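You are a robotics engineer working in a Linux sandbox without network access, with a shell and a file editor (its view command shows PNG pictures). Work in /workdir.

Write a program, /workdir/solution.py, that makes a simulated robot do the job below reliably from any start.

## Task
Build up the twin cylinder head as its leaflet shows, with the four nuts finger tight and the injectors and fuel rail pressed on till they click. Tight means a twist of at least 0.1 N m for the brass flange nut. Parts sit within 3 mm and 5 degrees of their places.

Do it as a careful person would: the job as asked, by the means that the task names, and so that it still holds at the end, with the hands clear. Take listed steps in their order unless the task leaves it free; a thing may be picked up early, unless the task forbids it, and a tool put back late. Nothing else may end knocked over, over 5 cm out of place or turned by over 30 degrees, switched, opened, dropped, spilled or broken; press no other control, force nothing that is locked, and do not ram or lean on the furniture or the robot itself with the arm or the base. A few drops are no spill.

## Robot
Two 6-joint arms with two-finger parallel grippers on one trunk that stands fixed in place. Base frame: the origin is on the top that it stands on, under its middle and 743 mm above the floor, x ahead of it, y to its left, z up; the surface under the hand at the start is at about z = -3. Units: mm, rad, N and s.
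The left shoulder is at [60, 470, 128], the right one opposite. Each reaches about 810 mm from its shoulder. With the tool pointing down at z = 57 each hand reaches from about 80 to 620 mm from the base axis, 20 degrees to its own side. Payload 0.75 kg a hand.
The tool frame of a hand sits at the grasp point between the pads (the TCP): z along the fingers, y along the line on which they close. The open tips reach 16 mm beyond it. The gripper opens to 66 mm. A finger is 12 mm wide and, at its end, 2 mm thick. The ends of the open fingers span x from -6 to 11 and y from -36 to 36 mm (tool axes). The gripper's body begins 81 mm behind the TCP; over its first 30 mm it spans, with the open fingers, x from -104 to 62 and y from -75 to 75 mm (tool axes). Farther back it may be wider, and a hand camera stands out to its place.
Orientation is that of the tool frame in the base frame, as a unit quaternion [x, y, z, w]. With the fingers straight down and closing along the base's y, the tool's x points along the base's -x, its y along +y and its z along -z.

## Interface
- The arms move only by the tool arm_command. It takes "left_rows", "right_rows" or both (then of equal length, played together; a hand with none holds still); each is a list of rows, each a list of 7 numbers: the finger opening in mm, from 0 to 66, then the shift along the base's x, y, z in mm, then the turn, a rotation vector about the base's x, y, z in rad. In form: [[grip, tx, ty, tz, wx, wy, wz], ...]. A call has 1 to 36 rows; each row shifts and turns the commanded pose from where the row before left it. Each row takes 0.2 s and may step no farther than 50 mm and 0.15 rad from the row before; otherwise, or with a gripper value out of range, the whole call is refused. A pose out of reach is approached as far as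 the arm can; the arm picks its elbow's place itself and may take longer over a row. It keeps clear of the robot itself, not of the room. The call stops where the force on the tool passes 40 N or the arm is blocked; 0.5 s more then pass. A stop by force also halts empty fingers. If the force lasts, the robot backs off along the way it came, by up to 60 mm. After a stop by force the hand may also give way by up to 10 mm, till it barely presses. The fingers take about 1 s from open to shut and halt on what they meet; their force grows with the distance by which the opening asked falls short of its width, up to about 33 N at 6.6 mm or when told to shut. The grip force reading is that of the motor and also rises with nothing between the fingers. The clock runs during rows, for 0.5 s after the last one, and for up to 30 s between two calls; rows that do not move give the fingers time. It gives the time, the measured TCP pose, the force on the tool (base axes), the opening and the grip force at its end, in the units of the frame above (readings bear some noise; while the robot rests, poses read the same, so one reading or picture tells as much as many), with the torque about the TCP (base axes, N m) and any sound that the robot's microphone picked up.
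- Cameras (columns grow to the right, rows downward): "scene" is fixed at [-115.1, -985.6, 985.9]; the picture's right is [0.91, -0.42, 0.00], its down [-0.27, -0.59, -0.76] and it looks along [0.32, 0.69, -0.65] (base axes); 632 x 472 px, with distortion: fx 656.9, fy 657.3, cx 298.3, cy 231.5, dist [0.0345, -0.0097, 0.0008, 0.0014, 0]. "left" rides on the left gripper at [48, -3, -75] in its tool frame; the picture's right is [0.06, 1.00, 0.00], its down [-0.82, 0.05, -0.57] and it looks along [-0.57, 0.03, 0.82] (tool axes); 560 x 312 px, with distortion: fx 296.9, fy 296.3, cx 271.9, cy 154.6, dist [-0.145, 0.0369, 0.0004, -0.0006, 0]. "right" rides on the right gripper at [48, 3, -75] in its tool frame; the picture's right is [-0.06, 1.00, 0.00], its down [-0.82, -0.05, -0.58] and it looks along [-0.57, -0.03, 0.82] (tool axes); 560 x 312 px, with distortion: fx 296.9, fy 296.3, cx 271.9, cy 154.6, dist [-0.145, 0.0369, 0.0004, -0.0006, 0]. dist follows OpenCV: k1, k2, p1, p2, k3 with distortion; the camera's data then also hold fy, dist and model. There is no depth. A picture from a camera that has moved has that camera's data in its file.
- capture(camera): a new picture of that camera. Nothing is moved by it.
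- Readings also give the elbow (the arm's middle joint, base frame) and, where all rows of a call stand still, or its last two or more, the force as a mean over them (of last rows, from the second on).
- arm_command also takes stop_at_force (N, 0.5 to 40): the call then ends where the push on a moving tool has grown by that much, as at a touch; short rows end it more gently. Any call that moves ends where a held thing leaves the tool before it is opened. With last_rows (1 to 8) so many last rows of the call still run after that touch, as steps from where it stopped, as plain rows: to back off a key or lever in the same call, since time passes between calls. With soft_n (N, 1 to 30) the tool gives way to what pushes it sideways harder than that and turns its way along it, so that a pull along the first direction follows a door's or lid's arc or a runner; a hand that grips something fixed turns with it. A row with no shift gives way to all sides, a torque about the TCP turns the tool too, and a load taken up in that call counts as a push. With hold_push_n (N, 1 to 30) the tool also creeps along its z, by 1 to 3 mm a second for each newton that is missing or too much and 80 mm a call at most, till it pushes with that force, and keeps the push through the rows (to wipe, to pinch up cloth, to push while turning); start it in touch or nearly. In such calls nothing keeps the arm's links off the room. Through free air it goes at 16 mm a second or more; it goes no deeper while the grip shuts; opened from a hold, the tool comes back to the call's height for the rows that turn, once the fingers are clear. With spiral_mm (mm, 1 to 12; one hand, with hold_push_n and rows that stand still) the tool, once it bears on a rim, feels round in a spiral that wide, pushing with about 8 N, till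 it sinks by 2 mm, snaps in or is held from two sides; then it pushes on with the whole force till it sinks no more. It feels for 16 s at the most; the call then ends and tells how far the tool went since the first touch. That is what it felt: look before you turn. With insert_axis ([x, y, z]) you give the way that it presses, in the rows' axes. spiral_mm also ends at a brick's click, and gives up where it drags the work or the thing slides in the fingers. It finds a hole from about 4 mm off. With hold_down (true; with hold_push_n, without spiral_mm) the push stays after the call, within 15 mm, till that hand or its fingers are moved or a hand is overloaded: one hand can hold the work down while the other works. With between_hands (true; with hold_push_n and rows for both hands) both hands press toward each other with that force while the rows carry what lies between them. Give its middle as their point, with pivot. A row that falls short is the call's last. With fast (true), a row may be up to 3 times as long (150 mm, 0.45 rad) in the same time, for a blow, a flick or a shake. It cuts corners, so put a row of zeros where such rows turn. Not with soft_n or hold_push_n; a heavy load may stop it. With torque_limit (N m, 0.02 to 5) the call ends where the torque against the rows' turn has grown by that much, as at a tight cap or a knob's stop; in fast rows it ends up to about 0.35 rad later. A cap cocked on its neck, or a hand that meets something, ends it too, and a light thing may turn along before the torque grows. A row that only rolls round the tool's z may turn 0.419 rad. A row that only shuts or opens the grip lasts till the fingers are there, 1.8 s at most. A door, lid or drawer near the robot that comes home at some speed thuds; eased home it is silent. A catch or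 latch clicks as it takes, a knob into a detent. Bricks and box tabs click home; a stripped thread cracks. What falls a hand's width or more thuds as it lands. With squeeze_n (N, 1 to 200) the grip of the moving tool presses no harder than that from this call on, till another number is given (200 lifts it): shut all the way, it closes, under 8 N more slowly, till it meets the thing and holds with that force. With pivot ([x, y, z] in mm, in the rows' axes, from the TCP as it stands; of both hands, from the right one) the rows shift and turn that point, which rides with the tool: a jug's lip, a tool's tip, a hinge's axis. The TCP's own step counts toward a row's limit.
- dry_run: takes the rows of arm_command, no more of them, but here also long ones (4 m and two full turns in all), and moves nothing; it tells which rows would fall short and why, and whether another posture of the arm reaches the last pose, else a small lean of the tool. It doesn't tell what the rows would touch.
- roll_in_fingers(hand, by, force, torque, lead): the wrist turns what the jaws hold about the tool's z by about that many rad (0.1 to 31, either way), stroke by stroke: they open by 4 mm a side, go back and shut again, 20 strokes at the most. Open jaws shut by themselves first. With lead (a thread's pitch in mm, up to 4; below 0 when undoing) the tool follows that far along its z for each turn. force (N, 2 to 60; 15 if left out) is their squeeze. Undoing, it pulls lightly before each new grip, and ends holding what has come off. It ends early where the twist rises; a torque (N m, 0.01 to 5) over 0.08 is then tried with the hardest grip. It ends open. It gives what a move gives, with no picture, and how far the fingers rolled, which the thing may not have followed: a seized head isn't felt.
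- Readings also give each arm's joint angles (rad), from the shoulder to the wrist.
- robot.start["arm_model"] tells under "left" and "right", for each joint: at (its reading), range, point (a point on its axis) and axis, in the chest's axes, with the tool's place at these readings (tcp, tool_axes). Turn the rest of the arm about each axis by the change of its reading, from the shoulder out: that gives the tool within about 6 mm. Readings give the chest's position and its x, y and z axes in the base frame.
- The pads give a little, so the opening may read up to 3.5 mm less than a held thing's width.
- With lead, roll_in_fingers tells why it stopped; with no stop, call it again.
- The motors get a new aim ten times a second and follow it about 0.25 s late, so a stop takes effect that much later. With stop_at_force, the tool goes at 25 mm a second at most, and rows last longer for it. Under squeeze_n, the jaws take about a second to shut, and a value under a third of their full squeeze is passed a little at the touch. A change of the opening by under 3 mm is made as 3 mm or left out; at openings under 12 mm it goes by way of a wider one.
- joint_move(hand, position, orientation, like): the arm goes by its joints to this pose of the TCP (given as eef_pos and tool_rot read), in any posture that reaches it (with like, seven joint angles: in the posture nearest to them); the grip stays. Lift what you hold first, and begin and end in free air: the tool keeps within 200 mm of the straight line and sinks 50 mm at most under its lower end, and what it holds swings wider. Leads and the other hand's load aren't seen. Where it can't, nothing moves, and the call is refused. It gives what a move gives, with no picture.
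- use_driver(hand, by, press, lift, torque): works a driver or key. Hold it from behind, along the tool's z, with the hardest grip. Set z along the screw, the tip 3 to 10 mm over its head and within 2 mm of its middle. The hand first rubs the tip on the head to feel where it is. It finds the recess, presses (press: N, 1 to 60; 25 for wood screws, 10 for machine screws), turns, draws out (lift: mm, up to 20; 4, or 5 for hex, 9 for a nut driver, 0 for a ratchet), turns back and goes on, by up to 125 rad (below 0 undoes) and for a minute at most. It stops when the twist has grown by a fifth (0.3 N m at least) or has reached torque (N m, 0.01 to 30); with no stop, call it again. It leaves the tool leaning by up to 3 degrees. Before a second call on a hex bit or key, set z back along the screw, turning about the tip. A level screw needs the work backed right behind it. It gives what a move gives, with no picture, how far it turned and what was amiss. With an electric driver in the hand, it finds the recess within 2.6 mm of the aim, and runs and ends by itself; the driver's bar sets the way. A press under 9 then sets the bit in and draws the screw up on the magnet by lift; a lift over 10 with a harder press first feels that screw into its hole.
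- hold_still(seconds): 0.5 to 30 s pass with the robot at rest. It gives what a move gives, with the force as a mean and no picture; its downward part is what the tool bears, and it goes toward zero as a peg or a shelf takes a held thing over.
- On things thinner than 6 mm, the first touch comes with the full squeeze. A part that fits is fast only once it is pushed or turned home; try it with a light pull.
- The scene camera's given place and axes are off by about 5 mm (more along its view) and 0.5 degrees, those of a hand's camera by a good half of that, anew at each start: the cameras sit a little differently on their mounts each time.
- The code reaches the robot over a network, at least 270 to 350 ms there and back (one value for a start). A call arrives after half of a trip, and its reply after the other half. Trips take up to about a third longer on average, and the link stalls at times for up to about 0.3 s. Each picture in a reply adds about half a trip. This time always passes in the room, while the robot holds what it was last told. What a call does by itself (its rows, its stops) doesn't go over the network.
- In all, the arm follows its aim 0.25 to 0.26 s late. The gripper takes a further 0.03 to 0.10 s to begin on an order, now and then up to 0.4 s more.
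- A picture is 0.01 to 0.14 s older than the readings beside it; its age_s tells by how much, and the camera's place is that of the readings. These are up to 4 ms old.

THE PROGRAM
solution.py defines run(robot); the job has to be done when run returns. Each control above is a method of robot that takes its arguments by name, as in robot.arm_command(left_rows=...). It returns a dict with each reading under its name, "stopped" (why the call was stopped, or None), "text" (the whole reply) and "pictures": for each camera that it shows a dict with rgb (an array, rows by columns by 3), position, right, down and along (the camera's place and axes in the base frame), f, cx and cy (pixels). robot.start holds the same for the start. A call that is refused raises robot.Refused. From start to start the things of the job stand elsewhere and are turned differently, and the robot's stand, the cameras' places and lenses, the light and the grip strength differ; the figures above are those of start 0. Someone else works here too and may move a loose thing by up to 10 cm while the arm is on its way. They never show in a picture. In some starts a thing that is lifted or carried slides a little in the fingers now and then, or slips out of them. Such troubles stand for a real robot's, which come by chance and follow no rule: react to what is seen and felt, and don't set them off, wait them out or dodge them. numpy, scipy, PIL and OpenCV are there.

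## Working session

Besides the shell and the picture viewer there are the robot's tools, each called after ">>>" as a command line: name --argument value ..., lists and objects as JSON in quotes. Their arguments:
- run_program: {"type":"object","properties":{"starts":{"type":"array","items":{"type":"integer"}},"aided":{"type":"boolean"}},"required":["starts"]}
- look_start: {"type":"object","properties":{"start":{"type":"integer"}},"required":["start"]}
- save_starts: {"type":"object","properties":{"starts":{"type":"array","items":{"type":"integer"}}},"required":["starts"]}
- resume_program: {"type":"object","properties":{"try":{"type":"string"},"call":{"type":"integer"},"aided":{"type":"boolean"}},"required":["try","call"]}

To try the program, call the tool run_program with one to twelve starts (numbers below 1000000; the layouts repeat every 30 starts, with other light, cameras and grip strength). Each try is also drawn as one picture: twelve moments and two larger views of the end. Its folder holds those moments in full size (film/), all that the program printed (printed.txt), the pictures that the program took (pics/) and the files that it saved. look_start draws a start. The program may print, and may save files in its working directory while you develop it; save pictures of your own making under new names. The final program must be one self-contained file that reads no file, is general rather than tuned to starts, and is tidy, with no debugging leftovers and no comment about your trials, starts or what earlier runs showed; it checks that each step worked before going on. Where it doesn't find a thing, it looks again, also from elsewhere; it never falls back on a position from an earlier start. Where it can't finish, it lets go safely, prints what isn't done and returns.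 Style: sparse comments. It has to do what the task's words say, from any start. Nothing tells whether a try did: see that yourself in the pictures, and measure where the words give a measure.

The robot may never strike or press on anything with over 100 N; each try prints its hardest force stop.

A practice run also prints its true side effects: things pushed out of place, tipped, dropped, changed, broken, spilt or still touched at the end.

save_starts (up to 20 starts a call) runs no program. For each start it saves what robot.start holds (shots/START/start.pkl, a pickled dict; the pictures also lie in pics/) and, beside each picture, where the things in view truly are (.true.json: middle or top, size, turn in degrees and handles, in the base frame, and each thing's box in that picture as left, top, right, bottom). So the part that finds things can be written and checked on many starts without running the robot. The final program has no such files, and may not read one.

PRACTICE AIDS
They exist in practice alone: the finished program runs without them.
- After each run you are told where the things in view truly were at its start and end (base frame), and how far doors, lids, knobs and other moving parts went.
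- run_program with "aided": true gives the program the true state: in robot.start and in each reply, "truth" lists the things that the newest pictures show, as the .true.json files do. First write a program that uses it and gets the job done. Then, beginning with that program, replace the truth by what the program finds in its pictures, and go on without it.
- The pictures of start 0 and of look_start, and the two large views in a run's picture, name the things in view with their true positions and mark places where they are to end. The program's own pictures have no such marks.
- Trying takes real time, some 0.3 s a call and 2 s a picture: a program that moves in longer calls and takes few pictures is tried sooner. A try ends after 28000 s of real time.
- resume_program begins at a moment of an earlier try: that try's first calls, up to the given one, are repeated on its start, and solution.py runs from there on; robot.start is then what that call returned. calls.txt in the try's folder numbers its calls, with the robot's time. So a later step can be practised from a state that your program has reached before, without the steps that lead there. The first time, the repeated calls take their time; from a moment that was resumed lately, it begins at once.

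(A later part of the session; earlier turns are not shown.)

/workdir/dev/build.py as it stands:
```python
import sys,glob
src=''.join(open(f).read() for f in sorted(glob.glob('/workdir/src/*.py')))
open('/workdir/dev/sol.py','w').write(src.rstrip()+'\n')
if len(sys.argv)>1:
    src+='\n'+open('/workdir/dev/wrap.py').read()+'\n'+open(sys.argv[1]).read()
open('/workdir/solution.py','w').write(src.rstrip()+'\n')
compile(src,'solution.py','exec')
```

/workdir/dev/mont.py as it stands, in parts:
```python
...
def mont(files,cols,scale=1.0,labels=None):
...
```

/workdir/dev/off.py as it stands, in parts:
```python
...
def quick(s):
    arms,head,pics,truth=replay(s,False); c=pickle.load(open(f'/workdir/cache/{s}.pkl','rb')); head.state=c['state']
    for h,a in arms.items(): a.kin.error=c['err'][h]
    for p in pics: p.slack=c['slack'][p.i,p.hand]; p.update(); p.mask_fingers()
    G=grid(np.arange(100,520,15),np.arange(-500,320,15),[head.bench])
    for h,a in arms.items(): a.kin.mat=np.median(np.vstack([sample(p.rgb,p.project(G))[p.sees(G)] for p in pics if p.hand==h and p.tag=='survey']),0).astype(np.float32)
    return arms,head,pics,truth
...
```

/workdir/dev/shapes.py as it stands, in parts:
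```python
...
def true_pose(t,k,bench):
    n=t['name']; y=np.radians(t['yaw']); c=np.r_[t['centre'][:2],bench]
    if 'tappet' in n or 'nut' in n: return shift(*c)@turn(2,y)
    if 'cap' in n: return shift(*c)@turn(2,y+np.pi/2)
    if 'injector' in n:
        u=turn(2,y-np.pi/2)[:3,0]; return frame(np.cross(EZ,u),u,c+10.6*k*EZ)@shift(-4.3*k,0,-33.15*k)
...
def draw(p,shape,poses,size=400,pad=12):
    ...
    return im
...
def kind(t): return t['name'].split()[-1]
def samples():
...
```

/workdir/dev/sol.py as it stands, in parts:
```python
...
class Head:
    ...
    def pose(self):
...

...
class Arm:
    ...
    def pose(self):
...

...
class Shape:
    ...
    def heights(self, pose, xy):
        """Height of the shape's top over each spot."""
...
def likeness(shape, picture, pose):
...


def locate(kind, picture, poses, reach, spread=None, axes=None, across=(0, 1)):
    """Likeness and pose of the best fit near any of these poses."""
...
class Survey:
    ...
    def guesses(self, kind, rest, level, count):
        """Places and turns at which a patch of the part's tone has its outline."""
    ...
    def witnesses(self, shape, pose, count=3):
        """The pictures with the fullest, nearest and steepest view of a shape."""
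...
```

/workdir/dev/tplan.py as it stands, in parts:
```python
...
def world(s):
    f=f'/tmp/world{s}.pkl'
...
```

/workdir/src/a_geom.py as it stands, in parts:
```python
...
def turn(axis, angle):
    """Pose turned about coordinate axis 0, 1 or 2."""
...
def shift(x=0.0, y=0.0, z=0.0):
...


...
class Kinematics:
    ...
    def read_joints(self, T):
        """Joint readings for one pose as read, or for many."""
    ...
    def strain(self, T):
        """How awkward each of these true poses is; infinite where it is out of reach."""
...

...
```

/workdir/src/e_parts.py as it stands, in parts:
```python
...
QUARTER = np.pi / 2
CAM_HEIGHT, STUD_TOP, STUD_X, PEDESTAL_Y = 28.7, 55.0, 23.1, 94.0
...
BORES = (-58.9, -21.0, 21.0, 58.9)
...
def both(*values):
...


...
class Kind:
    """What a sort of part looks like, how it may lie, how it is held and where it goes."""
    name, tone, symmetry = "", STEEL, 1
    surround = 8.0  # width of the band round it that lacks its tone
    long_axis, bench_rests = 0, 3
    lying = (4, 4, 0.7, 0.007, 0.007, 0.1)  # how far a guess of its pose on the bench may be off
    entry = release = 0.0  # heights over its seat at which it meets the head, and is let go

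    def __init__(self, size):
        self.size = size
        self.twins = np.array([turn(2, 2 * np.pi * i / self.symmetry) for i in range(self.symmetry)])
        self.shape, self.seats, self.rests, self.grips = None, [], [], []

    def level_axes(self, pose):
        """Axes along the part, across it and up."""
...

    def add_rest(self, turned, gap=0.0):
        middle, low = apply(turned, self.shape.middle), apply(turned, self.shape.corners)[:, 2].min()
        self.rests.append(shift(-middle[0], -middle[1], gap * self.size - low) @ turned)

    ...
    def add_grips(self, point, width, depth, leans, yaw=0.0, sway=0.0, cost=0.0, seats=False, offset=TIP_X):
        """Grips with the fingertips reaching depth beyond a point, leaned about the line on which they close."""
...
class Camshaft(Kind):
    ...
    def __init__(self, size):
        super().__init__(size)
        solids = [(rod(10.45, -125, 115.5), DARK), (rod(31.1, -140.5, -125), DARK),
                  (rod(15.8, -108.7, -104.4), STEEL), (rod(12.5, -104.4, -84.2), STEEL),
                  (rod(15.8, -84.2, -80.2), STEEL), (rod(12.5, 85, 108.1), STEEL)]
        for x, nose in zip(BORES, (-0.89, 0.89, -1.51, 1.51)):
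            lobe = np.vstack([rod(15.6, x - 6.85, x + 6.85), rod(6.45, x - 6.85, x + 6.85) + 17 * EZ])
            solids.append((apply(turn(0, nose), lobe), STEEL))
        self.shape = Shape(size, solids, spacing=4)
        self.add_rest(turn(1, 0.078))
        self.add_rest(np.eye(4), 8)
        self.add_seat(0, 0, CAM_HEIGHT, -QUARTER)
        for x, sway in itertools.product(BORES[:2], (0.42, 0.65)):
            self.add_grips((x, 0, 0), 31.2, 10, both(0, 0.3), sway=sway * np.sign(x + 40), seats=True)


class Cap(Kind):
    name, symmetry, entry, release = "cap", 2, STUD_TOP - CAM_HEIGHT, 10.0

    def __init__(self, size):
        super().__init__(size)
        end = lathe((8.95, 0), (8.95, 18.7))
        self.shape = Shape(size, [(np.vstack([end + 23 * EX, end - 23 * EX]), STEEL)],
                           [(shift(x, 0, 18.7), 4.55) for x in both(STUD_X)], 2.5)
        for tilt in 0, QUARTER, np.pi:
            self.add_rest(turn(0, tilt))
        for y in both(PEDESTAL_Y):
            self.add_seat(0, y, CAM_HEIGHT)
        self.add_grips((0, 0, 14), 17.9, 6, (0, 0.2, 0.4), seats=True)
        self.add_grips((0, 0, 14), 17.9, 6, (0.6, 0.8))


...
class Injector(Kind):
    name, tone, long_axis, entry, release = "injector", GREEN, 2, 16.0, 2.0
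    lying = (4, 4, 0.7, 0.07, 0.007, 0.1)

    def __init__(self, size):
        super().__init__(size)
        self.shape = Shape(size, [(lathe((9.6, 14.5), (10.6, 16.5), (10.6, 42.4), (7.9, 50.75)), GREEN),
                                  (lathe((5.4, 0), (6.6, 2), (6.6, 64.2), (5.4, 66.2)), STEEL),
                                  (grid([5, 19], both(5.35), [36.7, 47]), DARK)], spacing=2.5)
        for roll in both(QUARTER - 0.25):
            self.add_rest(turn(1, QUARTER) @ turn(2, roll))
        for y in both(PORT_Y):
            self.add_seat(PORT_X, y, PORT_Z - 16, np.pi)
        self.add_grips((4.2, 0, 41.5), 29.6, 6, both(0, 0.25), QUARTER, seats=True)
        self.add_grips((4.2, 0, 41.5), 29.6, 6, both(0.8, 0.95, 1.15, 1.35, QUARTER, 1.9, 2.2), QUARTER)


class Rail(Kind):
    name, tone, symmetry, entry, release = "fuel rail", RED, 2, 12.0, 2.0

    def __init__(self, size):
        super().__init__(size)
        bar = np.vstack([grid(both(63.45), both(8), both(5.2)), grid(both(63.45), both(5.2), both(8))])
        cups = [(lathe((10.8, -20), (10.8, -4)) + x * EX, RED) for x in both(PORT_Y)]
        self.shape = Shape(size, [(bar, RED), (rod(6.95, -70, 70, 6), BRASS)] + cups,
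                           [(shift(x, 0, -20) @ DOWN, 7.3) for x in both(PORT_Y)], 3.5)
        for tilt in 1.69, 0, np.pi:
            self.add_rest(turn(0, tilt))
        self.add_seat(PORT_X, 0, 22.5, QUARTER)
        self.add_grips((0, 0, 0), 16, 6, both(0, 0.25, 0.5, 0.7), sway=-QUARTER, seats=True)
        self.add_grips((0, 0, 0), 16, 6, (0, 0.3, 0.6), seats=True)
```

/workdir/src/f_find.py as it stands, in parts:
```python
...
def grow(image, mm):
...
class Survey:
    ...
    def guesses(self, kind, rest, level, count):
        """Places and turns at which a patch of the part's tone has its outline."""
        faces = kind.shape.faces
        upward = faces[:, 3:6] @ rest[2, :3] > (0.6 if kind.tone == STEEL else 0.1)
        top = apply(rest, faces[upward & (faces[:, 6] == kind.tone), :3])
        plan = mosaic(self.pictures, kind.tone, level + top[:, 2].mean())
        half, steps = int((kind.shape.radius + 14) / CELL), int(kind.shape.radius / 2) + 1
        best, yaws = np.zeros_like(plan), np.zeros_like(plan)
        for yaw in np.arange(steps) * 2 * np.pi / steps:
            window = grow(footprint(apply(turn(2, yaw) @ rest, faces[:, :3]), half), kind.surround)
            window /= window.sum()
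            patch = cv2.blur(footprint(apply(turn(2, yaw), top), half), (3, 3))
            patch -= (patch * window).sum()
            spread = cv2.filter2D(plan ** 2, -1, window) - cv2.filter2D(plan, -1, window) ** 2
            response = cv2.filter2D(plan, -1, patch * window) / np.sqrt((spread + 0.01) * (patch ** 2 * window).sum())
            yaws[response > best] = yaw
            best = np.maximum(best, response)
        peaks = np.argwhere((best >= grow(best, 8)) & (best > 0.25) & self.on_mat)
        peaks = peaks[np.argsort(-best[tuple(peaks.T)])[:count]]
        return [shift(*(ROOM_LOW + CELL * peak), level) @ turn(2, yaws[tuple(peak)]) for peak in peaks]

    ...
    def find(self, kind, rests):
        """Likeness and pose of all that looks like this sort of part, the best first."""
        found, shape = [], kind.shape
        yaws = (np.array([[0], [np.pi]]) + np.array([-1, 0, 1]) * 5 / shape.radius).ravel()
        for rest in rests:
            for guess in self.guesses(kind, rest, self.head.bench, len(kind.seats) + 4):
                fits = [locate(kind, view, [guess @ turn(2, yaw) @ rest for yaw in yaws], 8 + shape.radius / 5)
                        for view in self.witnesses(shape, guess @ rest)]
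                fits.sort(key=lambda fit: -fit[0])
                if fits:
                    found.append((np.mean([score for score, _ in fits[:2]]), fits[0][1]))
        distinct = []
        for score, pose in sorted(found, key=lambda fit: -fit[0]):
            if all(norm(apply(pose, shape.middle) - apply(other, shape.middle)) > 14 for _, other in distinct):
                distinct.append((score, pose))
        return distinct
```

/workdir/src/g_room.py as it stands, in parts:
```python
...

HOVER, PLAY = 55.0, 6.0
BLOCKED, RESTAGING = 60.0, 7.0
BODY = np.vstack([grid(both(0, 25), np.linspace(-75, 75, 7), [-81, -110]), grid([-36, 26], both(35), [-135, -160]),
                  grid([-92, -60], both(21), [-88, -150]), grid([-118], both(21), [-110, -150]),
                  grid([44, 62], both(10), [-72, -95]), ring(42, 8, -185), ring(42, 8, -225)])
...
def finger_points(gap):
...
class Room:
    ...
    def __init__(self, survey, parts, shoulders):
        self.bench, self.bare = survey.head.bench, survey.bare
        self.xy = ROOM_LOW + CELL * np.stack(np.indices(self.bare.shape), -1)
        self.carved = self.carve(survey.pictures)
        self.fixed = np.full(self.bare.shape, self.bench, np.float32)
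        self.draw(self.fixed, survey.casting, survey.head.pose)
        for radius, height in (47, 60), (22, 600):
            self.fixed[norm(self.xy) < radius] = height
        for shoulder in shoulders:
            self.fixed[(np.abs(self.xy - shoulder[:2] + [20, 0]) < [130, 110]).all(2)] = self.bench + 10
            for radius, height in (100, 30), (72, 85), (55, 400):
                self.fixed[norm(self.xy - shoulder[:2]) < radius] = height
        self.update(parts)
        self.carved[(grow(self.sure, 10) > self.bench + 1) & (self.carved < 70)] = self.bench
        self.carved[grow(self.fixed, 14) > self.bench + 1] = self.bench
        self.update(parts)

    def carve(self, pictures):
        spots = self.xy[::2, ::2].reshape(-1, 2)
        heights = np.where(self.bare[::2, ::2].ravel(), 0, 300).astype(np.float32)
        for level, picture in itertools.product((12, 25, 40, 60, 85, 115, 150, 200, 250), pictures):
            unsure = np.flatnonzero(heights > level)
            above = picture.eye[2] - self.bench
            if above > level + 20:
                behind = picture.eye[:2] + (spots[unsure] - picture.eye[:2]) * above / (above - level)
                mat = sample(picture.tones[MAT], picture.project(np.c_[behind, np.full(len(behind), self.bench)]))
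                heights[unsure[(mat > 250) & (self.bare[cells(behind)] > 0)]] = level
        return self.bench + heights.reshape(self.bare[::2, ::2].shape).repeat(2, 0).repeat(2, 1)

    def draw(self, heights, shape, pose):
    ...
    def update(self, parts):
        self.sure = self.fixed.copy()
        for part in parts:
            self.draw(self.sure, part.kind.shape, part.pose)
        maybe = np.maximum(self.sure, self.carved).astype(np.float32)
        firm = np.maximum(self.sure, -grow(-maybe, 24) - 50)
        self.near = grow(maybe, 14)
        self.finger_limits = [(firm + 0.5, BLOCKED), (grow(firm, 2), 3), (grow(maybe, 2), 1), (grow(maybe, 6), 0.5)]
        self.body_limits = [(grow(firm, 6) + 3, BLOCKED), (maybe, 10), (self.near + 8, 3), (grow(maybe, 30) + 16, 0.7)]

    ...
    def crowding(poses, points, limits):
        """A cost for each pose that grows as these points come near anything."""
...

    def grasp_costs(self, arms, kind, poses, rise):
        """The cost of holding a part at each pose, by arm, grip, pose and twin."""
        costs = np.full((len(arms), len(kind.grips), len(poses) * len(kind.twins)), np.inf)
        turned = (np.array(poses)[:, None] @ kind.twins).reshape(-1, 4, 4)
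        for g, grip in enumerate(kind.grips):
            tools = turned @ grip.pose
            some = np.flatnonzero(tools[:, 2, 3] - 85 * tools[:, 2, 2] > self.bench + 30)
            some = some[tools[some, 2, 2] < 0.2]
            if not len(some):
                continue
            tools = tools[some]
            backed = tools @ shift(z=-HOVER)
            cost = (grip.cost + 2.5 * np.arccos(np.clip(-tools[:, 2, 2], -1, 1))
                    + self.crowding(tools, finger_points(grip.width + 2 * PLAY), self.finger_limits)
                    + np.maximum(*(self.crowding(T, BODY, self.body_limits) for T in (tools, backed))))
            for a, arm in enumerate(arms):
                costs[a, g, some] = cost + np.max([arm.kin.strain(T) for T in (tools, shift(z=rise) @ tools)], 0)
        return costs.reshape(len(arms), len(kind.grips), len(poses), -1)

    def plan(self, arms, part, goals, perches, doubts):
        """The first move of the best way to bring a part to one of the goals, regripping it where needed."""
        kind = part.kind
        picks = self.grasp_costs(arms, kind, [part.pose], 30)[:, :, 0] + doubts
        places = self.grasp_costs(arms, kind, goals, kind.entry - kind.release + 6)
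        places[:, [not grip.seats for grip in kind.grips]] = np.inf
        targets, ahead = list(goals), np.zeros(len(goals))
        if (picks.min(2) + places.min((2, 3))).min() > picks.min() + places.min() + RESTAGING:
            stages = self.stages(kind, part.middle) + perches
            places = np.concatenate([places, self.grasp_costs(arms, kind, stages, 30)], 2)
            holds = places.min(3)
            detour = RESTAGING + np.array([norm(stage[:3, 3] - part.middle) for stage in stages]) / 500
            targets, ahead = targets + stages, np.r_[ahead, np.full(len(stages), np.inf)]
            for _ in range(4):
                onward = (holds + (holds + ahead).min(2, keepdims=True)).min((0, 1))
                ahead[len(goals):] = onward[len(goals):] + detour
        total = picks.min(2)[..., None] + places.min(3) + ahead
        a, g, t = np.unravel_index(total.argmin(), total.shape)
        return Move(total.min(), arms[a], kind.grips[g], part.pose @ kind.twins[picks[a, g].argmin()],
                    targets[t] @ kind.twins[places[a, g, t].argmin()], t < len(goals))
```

```bash
cd /workdir && python3 - <<'EOF'
p='/workdir/src/g_room.py'; s=open(p).read()
s=s.replace('''        picks = self.grasp_costs(arms, kind, [part.pose], 30)[:, :, 0] + doubts
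''','''        sources = np.array([part.pose @ kind.rolled(roll) for roll in kind.rolls])
        picks = self.grasp_costs(arms, kind, sources, 30) + 12 * np.square(kind.rolls)[:, None]
        picks = picks.reshape(len(arms), len(kind.grips), -1) + doubts
        sources = (sources[:, None] @ kind.twins).reshape(-1, 4, 4)
''').replace("part.pose @ kind.twins[picks[a, g].argmin()],","sources[picks[a, g].argmin()],")
open(p,'w').write(s)
p='/workdir/src/e_parts.py'; s=open(p).read()
s=s.replace('''    entry = release = 0.0  #''','''    rolls, core = [0.0], 0.0  # how far it rolls into line as the fingers shut, and about which height
    entry = release = 0.0  #''')
s=s.replace('''    def add_rest(self''','''    def rolled(self, angle):
        return shift(z=self.core * self.size) @ turn(self.long_axis, angle) @ shift(z=-self.core * self.size)

    def add_rest(self''')
s=s.replace('''STUD_TOP - CAM_HEIGHT, 10.0
''','''STUD_TOP - CAM_HEIGHT, 10.0
    rolls, core = both(0, 0.15, 0.3), 14.0
''').replace('''    lying = (4, 4, 0.7, 0.07, 0.007, 0.1)
''','''    lying, rolls = (4, 4, 0.7, 0.07, 0.007, 0.1), both(0, 0.08, 0.16, 0.24, 0.32)
''').replace('''RED, 2, 12.0, 2.0
''','''RED, 2, 12.0, 2.0
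    rolls = both(0, 0.12, 0.25)
''')
open(p,'w').write(s)
EOF
python3 dev/build.py; cd dev; cat > /tmp/r.py <<'EOF'
import sys; sys.path.insert(0,'/workdir/dev')
from shapes import *
for K in Injector,Rail:
  S=[x for x in samples() if x[2]['name'].endswith(K.name) and x[1].tag=='near'][:14]; o=[]
  for s,p,t,k,b in S:
    Kk=K(k); T=true_pose(t,k,b)
    sc,P=locate(Kk,p,[T@Kk.rolled(r) for r in(-.15,0,.15)],10,(4,4,1,.15,.007,.1))
    o.append(f'{sc:.2f} {np.degrees(np.arcsin(P[2,0 if K is Injector else 2])):.0f} z{(P[2,3]-b)/k:.1f}')
  print(' | '.join(o))
EOF
python3 /tmp/r.py
cat > why.py <<'EOF'
from tplan import *
def why(room,arm,tool,grip,rise):
    T=tool[None]; f=finger_points(grip.width+2*PLAY)
    return f"tilt {np.degrees(np.arccos(-tool[2,2])):.0f} fing {[round(float(room.crowding(T,f,[l])[0]),1) for l in room.finger_limits]} body {[round(float(max(room.crowding(X,BODY,[l])[0] for X in(T,T@shift(z=-HOVER)))),1) for l in room.body_limits]} strain {arm.kin.strain(tool):.1f} {arm.kin.strain(shift(z=rise)@tool):.1f} q {arm.kin.read_joints(tool)} at {tool[:3,3].round()}"
if __name__=='__main__':
  ims=[]
  for a in sys.argv[1:]:
    s,name,n=a.split(':'); arms,head,sv,kinds,parts,F,room=world(int(s))
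    im=cv2.applyColorMap((np.sqrt(np.clip((np.maximum(room.sure,room.carved)-head.bench)/320,0,1))*255).astype(np.uint8),cv2.COLORMAP_TURBO); ims.append(im[::-1,::-1][50:])
    for k in kinds:
        for i,seat in enumerate(k.seats[::-1] if k.name=='injector' else k.seats):
            G=head.pose@seat; goals=[shift(z=k.release)@G]; per=[G@turn(2,y) for y in np.arange(1,12)*np.pi/6] if k.name=='injector' else []
            for it in range(4):
                ms=[]
                for p in parts:
                    if p.kind is k and p.seat is None: room.update([q for q in parts if q is not p]); ms.append((room.plan(arms,p,goals,per,0),p))
                m,p=min(ms,key=lambda m:m[0].cost); p.pose=m.target
                if k.name.startswith(name) and i==int(n):
                    room.update([q for q in parts if q is not p]); print(a,m.arm.hand,round(m.cost),'\n  pick',why(room,m.arm,m.source@m.grip.pose,m.grip,30),'\n  put ',why(room,m.arm,m.target@m.grip.pose,m.grip,30))
                if m.seats: break
            p.seat=1
  cv2.imwrite('/workdir/v/a.jpg',mont(ims[:6],2,1,sys.argv[1:]))
EOF
python3 why.py 0:cam:0 1:cam:0 5:cam:0 2:cap:1 6:cap:1 2:inj:1 7:inj:0 7:nut:3
```

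```text
0.60 -2 z10.9 | 0.60 -2 z10.7 | 0.60 -11 z10.4 | 0.68 -2 z10.8 | 0.66 -1 z10.9 | 0.67 -3 z10.2 | 0.57 -2 z11.0 | 0.67 -4 z10.2 | 0.61 7 z10.7 | 0.58 -6 z10.8 | 0.58 -11 z10.6 | 0.67 -3 z10.9 | 0.65 -1 z10.6 | 0.67 -13 z10.6
0.65 -0 z8.2 | 0.64 -3 z7.7 | 0.74 -2 z8.5 | 0.73 -8 z8.7 | 0.72 -3 z8.8 | 0.77 -9 z9.3 | 0.71 -2 z8.5 | 0.52 -5 z8.8 | 0.69 1 z8.3 | 0.79 5 z8.3 | 0.72 -3 z8.6 | 0.80 -2 z8.3 | 0.75 -8 z9.2 | 0.77 -1 z8.6
0:cam:0 left 70 
  pick tilt 25 fing [0.0, 0.0, 0.0, 0.0] body [0.0, 0.0, 0.0, 0.8] strain 0.0 0.0 q [ 0.4   0.2   2.14  0.53  0.98 -0.06] at [317. 269.  23.] 
  put  tilt 29 fing [60.0, 4.2, 1.4, 0.8] body [0.0, 0.0, 0.0, 0.0] strain 0.2 0.1 q [ 1.09  0.52  1.32 -0.29  0.86  2.75] at [366. -22. 105.]
1:cam:0 left 71 
  pick tilt 24 fing [0.0, 0.0, 1.3, 0.9] body [0.0, 0.0, 0.0, 0.0] strain 0.0 0.0 q [ 0.33  0.27  1.97  0.54  0.88 -0.14] at [404. 268.  33.] 
  put  tilt 24 fing [60.0, 4.5, 1.5, 0.8] body [0.0, 0.0, 0.0, 0.0] strain 0.0 0.0 q [ 1.11  0.33  1.62 -0.42  0.99  2.76] at [332.  71.  98.]
5:cam:0 left 100 
  pick tilt 30 fing [0.0, 0.0, 0.0, 0.5] body [0.0, 13.2, 4.7, 1.4] strain 0.0 0.0 q [0.42 0.84 1.01 0.47 1.52 1.83] at [491. 180.  27.] 
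  put  tilt 29 fing [71.4, 4.2, 1.4, 0.8] body [0.0, 0.0, 0.0, 0.0] strain 0.0 0.0 q [ 1.18  0.58  1.17 -0.49  1.54 -0.28] at [334.  59. 119.]
2:cap:1 right 11 
  pick tilt 17 fing [0.0, 0.0, 0.0, 0.7] body [0.0, 0.0, 0.0, 0.8] strain 0.1 0.3 q [0.79 0.98 0.72 0.28 1.55 2.75] at [415. -35.  14.] 
  put  tilt 0 fing [0.0, 0.0, 0.0, 0.0] body [0.0, 0.0, 0.0, 0.0] strain 0.0 0.0 q [ 1.31  0.43  1.7  -0.    1.   -2.36] at [172. -52.  14.]
2:cap:1 left 0 
  pick tilt 0 fing [0.0, 0.0, 0.0, 0.0] body [0.0, 0.0, 0.0, 0.0] strain 0.0 0.0 q [ 1.36  0.75  1.13  0.    1.26 -1.26] at [172. -52.  14.] 
  put  tilt 0 fing [0.0, 0.0, 0.0, 0.0] body [0.0, 0.0, 0.0, 0.0] strain 0.0 0.0 q [ 0.87  0.31  1.48 -0.    1.35  0.77] at [343. 132. 131.]
6:cap:1 right 13 
  pick tilt 28 fing [0.0, 0.0, 1.0, 0.7] body [0.0, 0.0, 3.6, 1.2] strain 1.3 0.8 q [ 0.44 -0.13  2.65  0.37  1.04  1.13] at [ 146. -361.   14.] 
  put  tilt 23 fing [0.0, 0.0, 0.0, 0.0] body [0.0, 0.0, 0.0, 0.0] strain 0.2 2.3 q [ 1.17  0.81  0.67 -0.38  1.54 -1.88] at [356.  34. 135.]
2:inj:1 right 160 
  pick tilt 4 fing [0.0, 0.0, 0.0, 0.0] body [0.0, 11.9, 4.7, 1.4] strain 0.0 0.0 q [0.38 0.9  0.87 0.06 1.42 2.49] at [ 574. -253.   11.] 
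  put  tilt 90 fing [0.0, 0.0, 0.0, 0.0] body [100.9, 16.8, 5.6, 1.4] strain 2.1 2.0 q [ 1.35  0.61  2.2  -2.72  1.27 -0.14] at [245.   4.  56.]
2:inj:1 left 2 
  pick tilt 0 fing [0.0, 0.0, 0.0, 0.5] body [0.0, 0.0, 0.0, 1.0] strain 0.0 0.0 q [ 1.18  0.56  1.29  0.    1.29 -1.01] at [249.   9.  69.] 
  put  tilt 0 fing [0.0, 0.0, 0.0, 0.7] body [0.0, 0.0, 0.0, 0.0] strain 0.0 0.0 q [ 1.18  0.57  1.27  0.    1.31 -0.49] at [250.   7.  71.]
7:inj:0 right 14 
  pick tilt 36 fing [0.0, 0.0, 0.0, 0.0] body [0.0, 0.0, 0.0, 0.0] strain 0.1 0.1 q [ 1.76  0.2   2.28 -0.86  0.88  2.36] at [ 117. -151.   13.] 
  put  tilt 54 fing [0.0, 0.0, 0.0, 0.0] body [0.0, 0.0, 0.0, 0.0] strain 0.0 0.0 q [ 1.52  0.92  0.9  -0.98  1.35 -1.41] at [250. 102.  71.]
7:inj:0 left 2 
  pick tilt 14 fing [0.0, 0.0, 0.0, 0.0] body [0.0, 0.0, 0.0, 0.0] strain 0.0 0.0 q [ 1.2   0.24  1.8  -0.28  1.04 -1.77] at [254. 102.  76.] 
  put  tilt 14 fing [0.0, 0.0, 0.0, 0.7] body [0.0, 0.0, 0.0, 0.0] strain 0.0 0.0 q [ 1.14  0.46  1.44 -0.1   1.47 -0.37] at [256.  92.  78.]
7:nut:3 left 29 
  pick tilt 32 fing [0.0, 0.0, 1.3, 0.7] body [0.0, 10.0, 5.0, 1.4] strain 0.0 0.0 q [ 0.78  0.64  1.45 -0.58  0.73  1.16] at [511. 127.  15.] 
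  put  tilt 32 fing [0.0, 0.0, 0.0, 0.0] body [0.0, 0.0, 0.0, 0.0] strain 0.0 0.0 q [ 0.06  0.45  1.79  0.52  1.22 -2.3 ] at [427. 354.  15.]
7:nut:3 left 0 
  pick tilt 0 fing [0.0, 0.0, 0.0, 0.0] body [0.0, 0.0, 0.0, 0.0] strain 0.0 0.0 q [ 0.32  0.3   1.92  0.    0.91 -0.73] at [425. 350.  13.] 
  put  tilt 0 fing [0.0, 0.0, 0.0, 0.0] body [0.0, 0.0, 0.0, 0.0] strain 0.0 0.0 q [ 0.8   0.27  1.45 -0.    1.42  0.84] at [362. 160. 158.]
```

View /workdir/v/a.jpg

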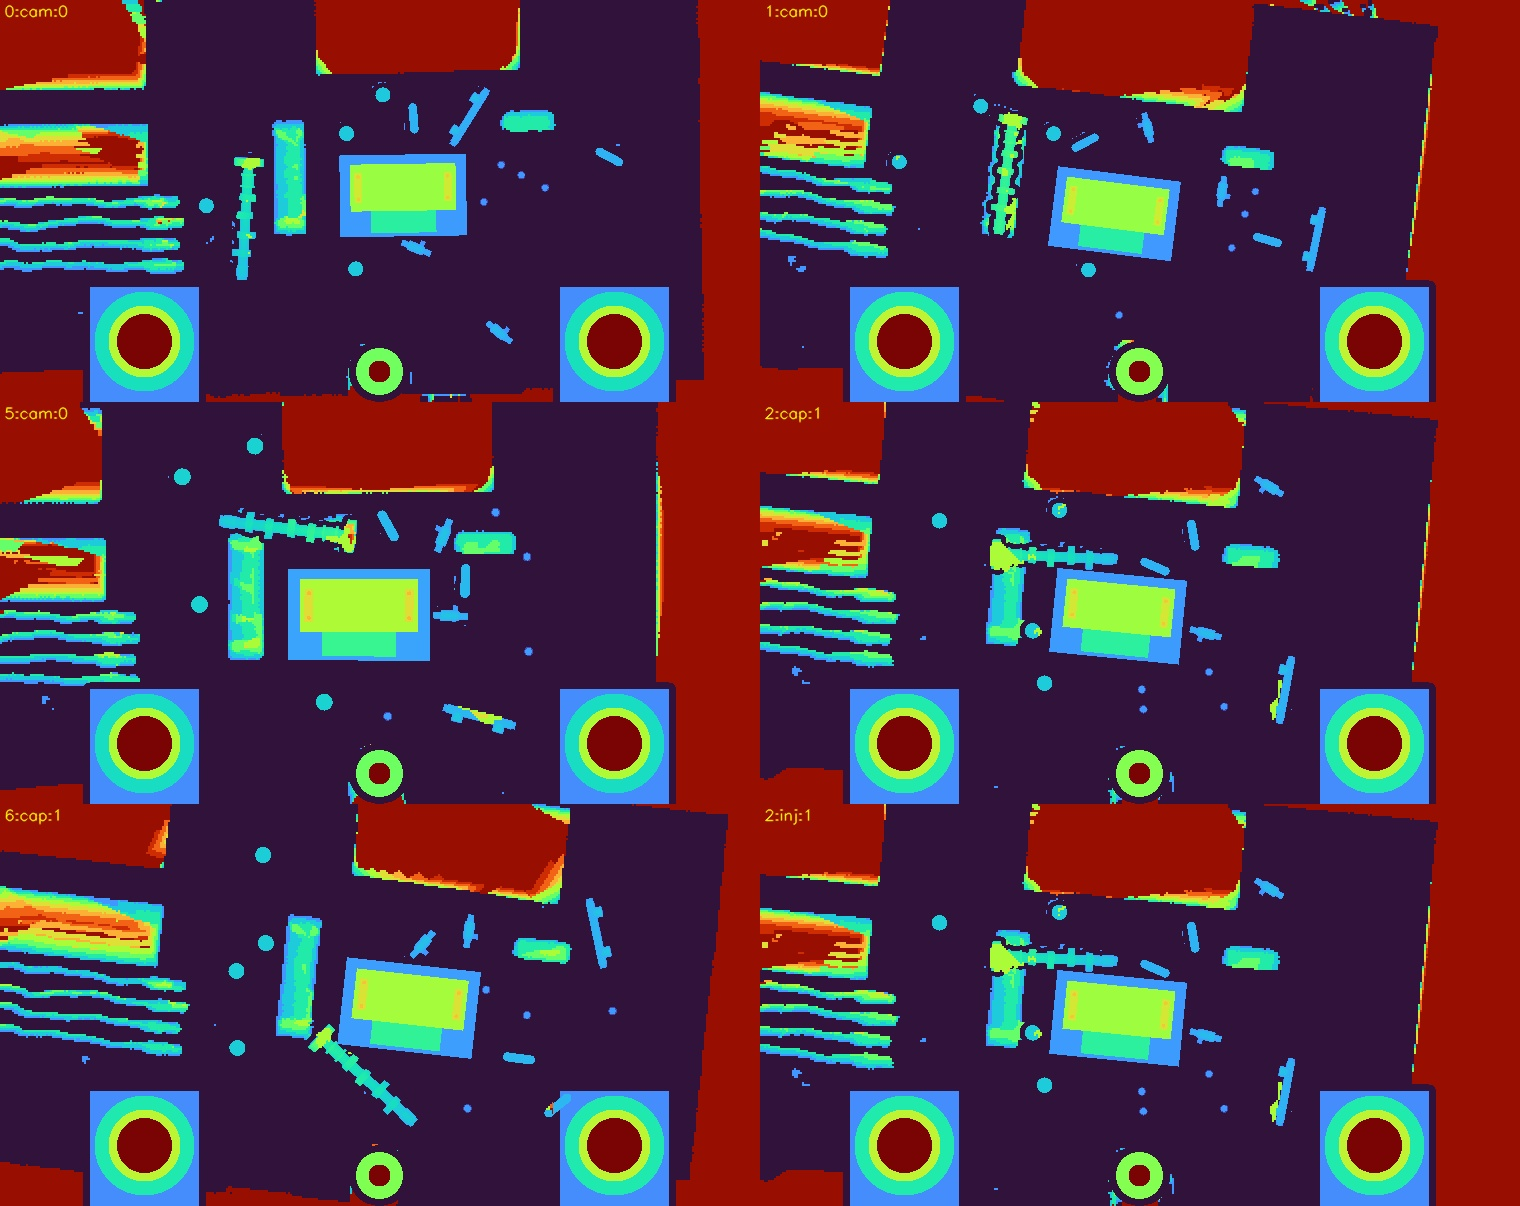

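```bash
cd /workdir && python3 - <<'EOF'
p='/workdir/src/g_room.py'; s=open(p).read()
s=s.replace('''        return self.bench + heights.reshape(self.bare[::2, ::2].shape).repeat(2, 0).repeat(2, 1)
''','''        heights = heights.reshape(self.bare[::2, ::2].shape).repeat(2, 0).repeat(2, 1)
        # Tall things are stands that lean back from their front foot.
        x = self.xy[..., 0]
        behind_foot = x - np.maximum.accumulate(np.where(self.bare, x, -np.inf), 0)
        return (self.bench + np.minimum(heights, np.maximum(45, 3 * behind_foot))).astype(np.float32)
''').replace("np.maximum(self.sure, self.carved).astype(np.float32)","np.maximum(self.sure, self.carved)").replace("-grow(-maybe, 24) - 50)","self.bulky)")
s=s.replace('''        self.update(parts)
        self.carved[(grow''','''        self.bulky = self.bench
        self.update(parts)
        self.carved[(grow''').replace('''self.bench + 1] = self.bench
        self.update(parts)''','''self.bench + 1] = self.bench
        self.bulky = grow(-grow(-self.carved, 30), 24) - 45
        self.update(parts)''').replace("= self.bench + 10\n","= self.bench + 2\n").replace("(100, 30), (72, 85)","(95, 25), (72, 85)")
s=s.replace("def grasp_costs(self, arms, kind, poses, rise):","def grasp_costs(self, arms, kind, poses, rise, play=PLAY):").replace("grip.width + 2 * PLAY","grip.width + 2 * play").replace("kind.release + 6)","kind.release + 6, RELEASE_PLAY)").replace("HOVER, PLAY = 55.0, 6.0","HOVER, PLAY, RELEASE_PLAY = 55.0, 6.0, 3.0")
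open(p,'w').write(s)
p='/workdir/src/e_parts.py'; s=open(p).read()
s=s.replace("both(QUARTER - 0.25)","both(QUARTER)")
s=s.replace('''        for x, sway in itertools.product(BORES[:2], (0.42, 0.65)):
            self.add_grips((x, 0, 0), 31.2, 10, both(0, 0.3), sway=sway * np.sign(x + 40), seats=True)
''','''        for x, sway in (BORES[0], -0.38), (BORES[1], 0.38):
            self.add_grips((x, 0, 0), 31.2, 8, both(0, 0.25), sway=sway, seats=True)
        for sway in both(0, 0.3):
            self.add_grips((0, 0, 0), 20.9, 7, [0], sway=sway, cost=6, seats=True)
''')
open(p,'w').write(s)
p='/workdir/src/f_find.py'; s=open(p).read()
s=s.replace("len(kind.seats) + 4","8").replace("grow(best, 8)","grow(best, 8 + kind.shape.radius / 10)")
open(p,'w').write(s)
EOF
python3 dev/build.py; rm /tmp/world*.pkl; cd dev; export OMP_NUM_THREADS=1 OPENBLAS_NUM_THREADS=1; timeout 570 python3 tplan.py "range(15)" > /tmp/o1 2>&1 & timeout 570 python3 tplan.py "range(15,30)" > /tmp/o2 2>&1; wait; cat /tmp/o1 /tmp/o2
```

```text
0 tap[57/23] R0 L3 L1 R3 | cam[51/40] L22R | cap[92/26] R0 R10L | nut[44/25] R0 R0 R8L R10L | inj[45/13] R15L R22R | fue[59/33] R6 3s
1 tap[61/19] L0 L0 L0 L1 | cam[62/46] L14 | cap[94/38] R0 L1 | nut[52/20] R0 R0 L4 R7L | inj[43/0] R13L R22RL | fue[45/31] R5 3s
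2 tap[55/25] L0 L0 L0 L2 | cam[42/28] L19 | cap[94/41] R1 R11L | nut[46/18] R0 R0 R7L R7L | inj[51/0] R21RL R23RL | fue[54/24] R17 4s
3 tap[54/30] R1 L1 L0 L0 | cam[19/16] L19 | cap[90/39] R0 L0 | nut[39/21] R0 R0 L0 R8L | inj[49/0] R13R L19R | fue[54/21] R10 3s
4 tap[56/18] L1 L1 L1 L1 | cam[49/22] L21 | cap[90/34] R0 L8 | nut[41/17] R0 R2 L1 R11L | inj[48/0] R17L L20R | fue[55/28] R6 3s
5 tap[60/23] L1 L0 L0 L3 | cam[43/27] L13 | cap[85/38] R2 L10 | nut[52/23] R0 R0 L0 R9L | inj[47/0] R13L R22L | fue[65/33] R10 2s
6 tap[56/24] L3 L2 L1 L0 | cam[46/28] R12 | cap[88/31] R0 R6 | nut[54/28] R0 R0 R8L R11L | inj[55/0] R18L R22RR | fue[47/25] R7 3s
7 tap[61/18] L0 L1 L2 L2 | cam[48/24] L16 | cap[88/36] R1 R13L | nut[52/25] R0 R0 L0 L5 | inj[44/0] R13L R13R | fue[55/39] R5 2s
8 tap[57/32] R0 R4 L3 L8 | cam[60/43] R18 | cap[91/40] R0 R0 | nut[42/21] R0 R0 R0 R5 | inj[46/0] R11R R30RR | fue[58/36] R4 4s
9 tap[58/23] R0 R0 L2 R4 | cam[59/52] L23R | cap[91/41] R0 R2 | nut[38/26] R0 R0 R4 R6 | inj[41/0] R13R R13R | fue[38/36] R4 3s
10 tap[56/20] R0 R3 L2 L2 | cam[64/55] L24R | cap[90/37] R1 R3 | nut[39/22] R0 R3 R9R R11R | inj[44/0] R12R R12R | fue[69/38] R6 3s
11 tap[57/35] R1 R2 L2 R3 | cam[61/50] L24R | cap[89/39] R0 R3 | nut[35/17] R0 R0 R1 R1 | inj[43/0] R13R R18R | fue[57/28] R5 3s
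12 tap[56/20] L1 L1 L0 R2 | cam[44/31] L12 | cap[89/36] R0 R9L | nut[38/25] R0 R0 R8L L13L | inj[49/0] R13L R16R | fue[65/24] R6 3s
13 tap[60/21] R0 R0 R0 R3 | cam[44/35] L26R | cap[92/36] R0 R1 | nut[37/28] R0 R0 R0 R2 | inj[46/0] R12R R25RR | fue[45/31] R4 2s
14 tap[62/28] R0 R2 L2 L7 | cam[46/23] L27R | cap[90/40] R0 R0 | nut[45/16] R0 R0 R1 R1 | inj[43/0] R12R R14R | fue[55/27] R5 4s
15 tap[57/22] R0 R1 L3 L8R | cam[46/33] R18 | cap[90/30] R0 R1 | nut[30/19] R0 R2 R9R R10R | inj[44/2] R13R R21RR | fue[53/29] R11 6s
16 tap[58/21] L1 L0 L0 L2 | cam[64/51] L14 | cap[88/39] R0 R15L | nut[45/19] R0 R0 R8L R11L | inj[49/0] L13L R15L | fue[56/38] R5 3s
17 tap[61/22] L2 L1 L0 L0 | cam[56/37] L16 | cap[94/24] R0 R2 | nut[42/21] R0 R0 R1 R9L | inj[48/0] R12L R132R | fue[58/35] R13 2s
18 tap[59/21] L2 L1 L0 R4 | cam[62/48] L16 | cap[90/40] R2 L4 | nut[33/27] R0 R0 L0 R9L | inj[42/0] R21RL R119R | fue[56/39] R6 3s
19 tap[62/20] L1 L0 L0 L0 | cam[45/29] L13 | cap[90/34] R0 R9L | nut[37/16] R0 R0 R9L R9L | inj[50/0] R15L R16L | fue[44/40] R6 3s
20 tap[61/24] L2 L1 L1 L1 | cam[59/46] L16 | cap[92/33] R0 L0 | nut[51/24] R0 R0 R8L R8L | inj[48/0] R16L R18R | fue[60/23] R9 2s
21 tap[60/23] L1 L0 L1 L7 | cam[48/36] L15 | cap[89/36] R3 L3 | nut[50/19] R0 R0 R7L R8L | inj[47/0] R13L R18L | fue[58/32] R5 2s
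22 tap[58/26] L2 L2 L1 L0 | cam[49/31] L17 | cap[90/35] R0 R8L | nut[48/25] R0 R0 L0 R8L | inj[44/0] R13L R14R | fue[45/30] R5 2s
23 tap[59/27] L0 L0 L1 L1 | cam[52/37] L15 | cap[92/38] R0 R7L | nut[42/20] R0 R0 L0 R7L | inj[46/0] R11L R11L | fue[64/38] R8 2s
24 tap[59/32] R0 L1 L0 L0 | cam[60/53] L16 | cap[92/40] R0 R3 | nut[42/24] R0 R1 R2 R11L | inj[48/0] R13R R13R | fue[63/31] R90R 3s
25 tap[61/17] L0 L0 L0 L0 | cam[60/48] L14 | cap[95/40] R0 R7L | nut[48/19] R0 R1 R10L R11L | inj[45/0] R13L R13L | fue[57/31] R8 3s
26 tap[61/25] L0 L0 L1 L2 | cam[45/25] L14 | cap[90/39] R2 L3 | nut[54/22] R0 Linf R7L R9L | inj[41/0] R11L R15L | fue[62/30] R10 3s
27 tap[58/29] R0 R1 L2 L7 | cam[66/50] R17 | cap[84/44] R0 R1 | nut[43/35] R0 R0 R1 R5 | inj[51/0] R12R R23RR | fue[64/38] R4 3s
28 tap[57/27] R0 R1 L2 R3 | cam[45/21] L23R | cap[95/28] R1 R2 | nut[49/15] R0 R1 R1 R1 | inj[49/12] R12R R103R | fue[58/28] R5 2s
29 tap[59/18] R2 R2 L2 L3 | cam[46/35] R14 | cap[90/34] R0 R1 | nut[39/23] R0 R0 R0 R2 | inj[47/0] R11R R12R | fue[61/28] R7 3s
```

```bash
cd /workdir/dev; python3 why.py 17:inj:1 18:inj:1 28:inj:1 24:fuel:0 1:cam:0 10:cam:0| cut -c1-170; cp ../v/a.jpg /tmp/h.jpg; cat > vfind.py <<'EOF'
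from shapes import *
from tplan import world
ims=[];lab=[]
for a in sys.argv[1:]:
    s,K,n=a.split(':'); s=int(s); n=int(n); arms,head,sv,kinds,parts,F,room=world(s); i=[k.name.startswith(K) for k in kinds].index(True); k=kinds[i]
    tr=[t for t in quick(s)[3] if t['name'].endswith(k.name)]
    if n<0: print(tr,[[g[:2,3].round().tolist()+[round(np.degrees(np.arctan2(g[1,0],g[0,0])))] for g in sv.guesses(k,r,head.bench,12)] for r in k.rests])
    T=F[i][n][1] if n>=0 else true_pose(tr[-n-1],head.size,head.bench)
    for p in sv.witnesses(k.shape,T,2): ims.append(draw(p,k.shape,[T],300,25)); lab.append(f'{a} {likeness(k.shape,p,T):.2f}')
cv2.imwrite('/workdir/v/a.jpg',mont(ims,6,1,lab))
EOF
python3 vfind.py 3:cam:-1 9:fuel:0 9:fuel:1 18:inj:0 18:inj:1 24:fuel:0
```

```text
17:inj:1 right 132 
  pick tilt 22 fing [109.3, 5.6, 1.9, 0.9] body [0.0, 0.0, 0.0, 1.0] strain 0.0 0.0 q [0.75 0.68 1.32 0.42 1.17 2.41] at [383. -69.  16.] 
  put  tilt 77 fing [0.0, 0.0, 0.0, 0.0] body [0.0, 0.0, 0.0, 0.0] strain 0.0 0.0 q [ 1.63  0.38  2.32 -1.84  1.2   2.71] at [218. -88.  69.]
17:inj:1 right 0 
  pick tilt 0 fing [0.0, 0.0, 0.0, 0.0] body [0.0, 0.0, 0.0, 0.0] strain 0.0 0.0 q [1.16 0.31 1.68 0.   1.15 0.7 ] at [229. -83.  74.] 
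  put  tilt 0 fing [0.0, 0.0, 0.0, 0.7] body [0.0, 0.0, 0.0, 0.0] strain 0.0 0.0 q [ 1.17  0.3   1.69 -0.    1.15 -0.34] at [224. -85.  76.]
18:inj:1 right 119 
  pick tilt 5 fing [93.9, 4.7, 1.6, 0.8] body [0.0, 0.0, 0.0, 0.8] strain 0.0 0.0 q [0.94 0.25 2.   0.06 0.83 0.91] at [ 274. -158.   18.] 
  put  tilt 90 fing [0.0, 0.0, 0.0, 0.0] body [0.0, 0.0, 4.2, 1.0] strain 0.9 0.4 q [ 1.43  0.58  2.19 -2.18  1.35  2.84] at [279. -53.  67.]
18:inj:1 right 0 
  pick tilt 0 fing [0.0, 0.0, 0.0, 0.0] body [0.0, 0.0, 0.0, 0.0] strain 0.0 0.0 q [ 1.08  0.48  1.41  0.    1.26 -2.57] at [285. -50.  74.] 
  put  tilt 0 fing [0.0, 0.0, 0.0, 0.7] body [0.0, 0.0, 0.0, 0.0] strain 0.0 0.0 q [ 1.07  0.46  1.42 -0.    1.25  2.66] at [285. -55.  76.]
28:inj:1 right 103 
  pick tilt 36 fing [79.0, 4.2, 1.4, 0.9] body [0.0, 0.0, 3.0, 0.9] strain 0.3 0.0 q [0.39 0.21 2.25 1.13 0.49 1.48] at [ 390. -243.   14.] 
  put  tilt 54 fing [0.0, 0.0, 0.0, 0.0] body [0.0, 0.0, 0.0, 0.0] strain 0.0 0.0 q [ 1.56  0.24  2.11 -1.06  1.19  2.28] at [ 226. -140.   77.]
28:inj:1 right 1 
  pick tilt 0 fing [0.0, 0.0, 0.0, 0.0] body [0.0, 0.0, 0.0, 0.0] strain 0.0 0.0 q [ 1.09  0.15  1.89  0.    1.1  -1.81] at [ 230. -140.   78.] 
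  put  tilt 0 fing [0.0, 0.0, 0.0, 0.7] body [0.0, 0.0, 0.0, 0.8] strain 0.2 0.2 q [ 1.09  0.13  1.92 -0.    1.09  2.74] at [ 228. -148.   80.]
24:fuel:0 right 90 
  pick tilt 0 fing [0.0, 0.0, 0.0, 0.0] body [0.0, 0.0, 0.0, 0.0] strain 0.0 0.0 q [ 0.02  0.16  2.12 -0.    0.86 -1.46] at [ 395. -465.   18.] 
  put  tilt 7 fing [0.0, 0.0, 0.0, 0.0] body [0.0, 0.0, 0.0, 0.0] strain 0.0 0.0 q [ 0.24  0.09  2.24  0.04  0.93 -1.35] at [ 332. -397.   18.]
24:fuel:0 right 5 
  pick tilt 29 fing [0.0, 0.0, 0.0, 0.0] body [0.0, 0.0, 0.0, 0.0] strain 0.0 0.0 q [-0.12  0.07  2.38  0.67  0.87  0.96] at [ 330. -407.   16.] 
  put  tilt 90 fing [0.0, 0.0, 0.0, 0.5] body [0.0, 0.0, 0.0, 0.0] strain 0.0 0.0 q [ 1.69  0.53  2.09 -1.82  1.43 -2.07] at [203. -43.  95.]
1:cam:0 left 14 
  pick tilt 0 fing [0.0, 0.0, 1.3, 1.1] body [0.0, 0.0, 0.0, 0.0] strain 0.0 0.0 q [ 0.56  0.25  1.91 -0.    0.97  0.43] at [384. 268.  36.] 
  put  tilt 0 fing [0.0, 0.0, 0.0, 0.0] body [0.0, 0.0, 0.0, 0.0] strain 0.0 0.0 q [1.   0.54 1.22 0.   1.39 2.44] at [332.  51. 102.]
10:cam:0 left 24 
  pick tilt 21 fing [0.0, 0.0, 1.0, 0.9] body [0.0, 0.0, 0.0, 0.0] strain 0.0 0.0 q [ 0.9   0.79  1.03 -0.2   1.65 -2.12] at [393. 117.  38.] 
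  put  tilt 22 fing [0.0, 0.0, 0.0, 0.0] body [0.0, 0.0, 0.0, 0.0] strain 0.0 0.0 q [ 1.23  0.44  1.7   0.45  1.05 -0.04] at [133.  36.  26.]
10:cam:0 right 12 
  pick tilt 4 fing [0.0, 0.0, 0.0, 0.0] body [0.0, 0.0, 0.0, 0.0] strain 0.0 0.0 q [1.34 0.48 1.59 0.06 1.02 2.35] at [158. -13.  23.] 
  put  tilt 0 fing [0.0, 0.0, 0.0, 0.0] body [0.0, 0.0, 0.0, 0.0] strain 0.0 0.0 q [ 0.9   0.38  1.45 -0.    1.31  2.35] at [ 344. -113.  106.]
[{'name': 'camshaft', 'centre': [410.0, 152.0, 18.0], 'size': [269.0, 66.0, 66.0], 'yaw': 173.0, 'tilt': 9, 'foot_top_z': [-30.0, 66.0]}] [[[234.0, 2.0, 36], [502.0, 32.0, 98], [-44.0, 24.0, -180], [444.0, 158.0, -180], [284.0, -368.0, -165], [428.0, -82.0, -154], [294.0, 158.0, 0], [248.0, -370.0, 15], [332.0, -22.0, 36], [206.0, 412.0, 113], [398.0, 418.0, 77], [412.0, 256.0, -67]], [[-52.0, 34.0, -175], [204.0, 142.0, -57], [230.0, 168.0, -31], [258.0, -382.0, 5], [70.0, 200.0, -170], [288.0, -374.0, -175], [310.0, 282.0, -31], [-16.0, 42.0, 139], [324.0, -8.0, 46], [204.0, 408.0, 113], [-32.0, -34.0, -165], [622.0, -146.0, 62]]]
```

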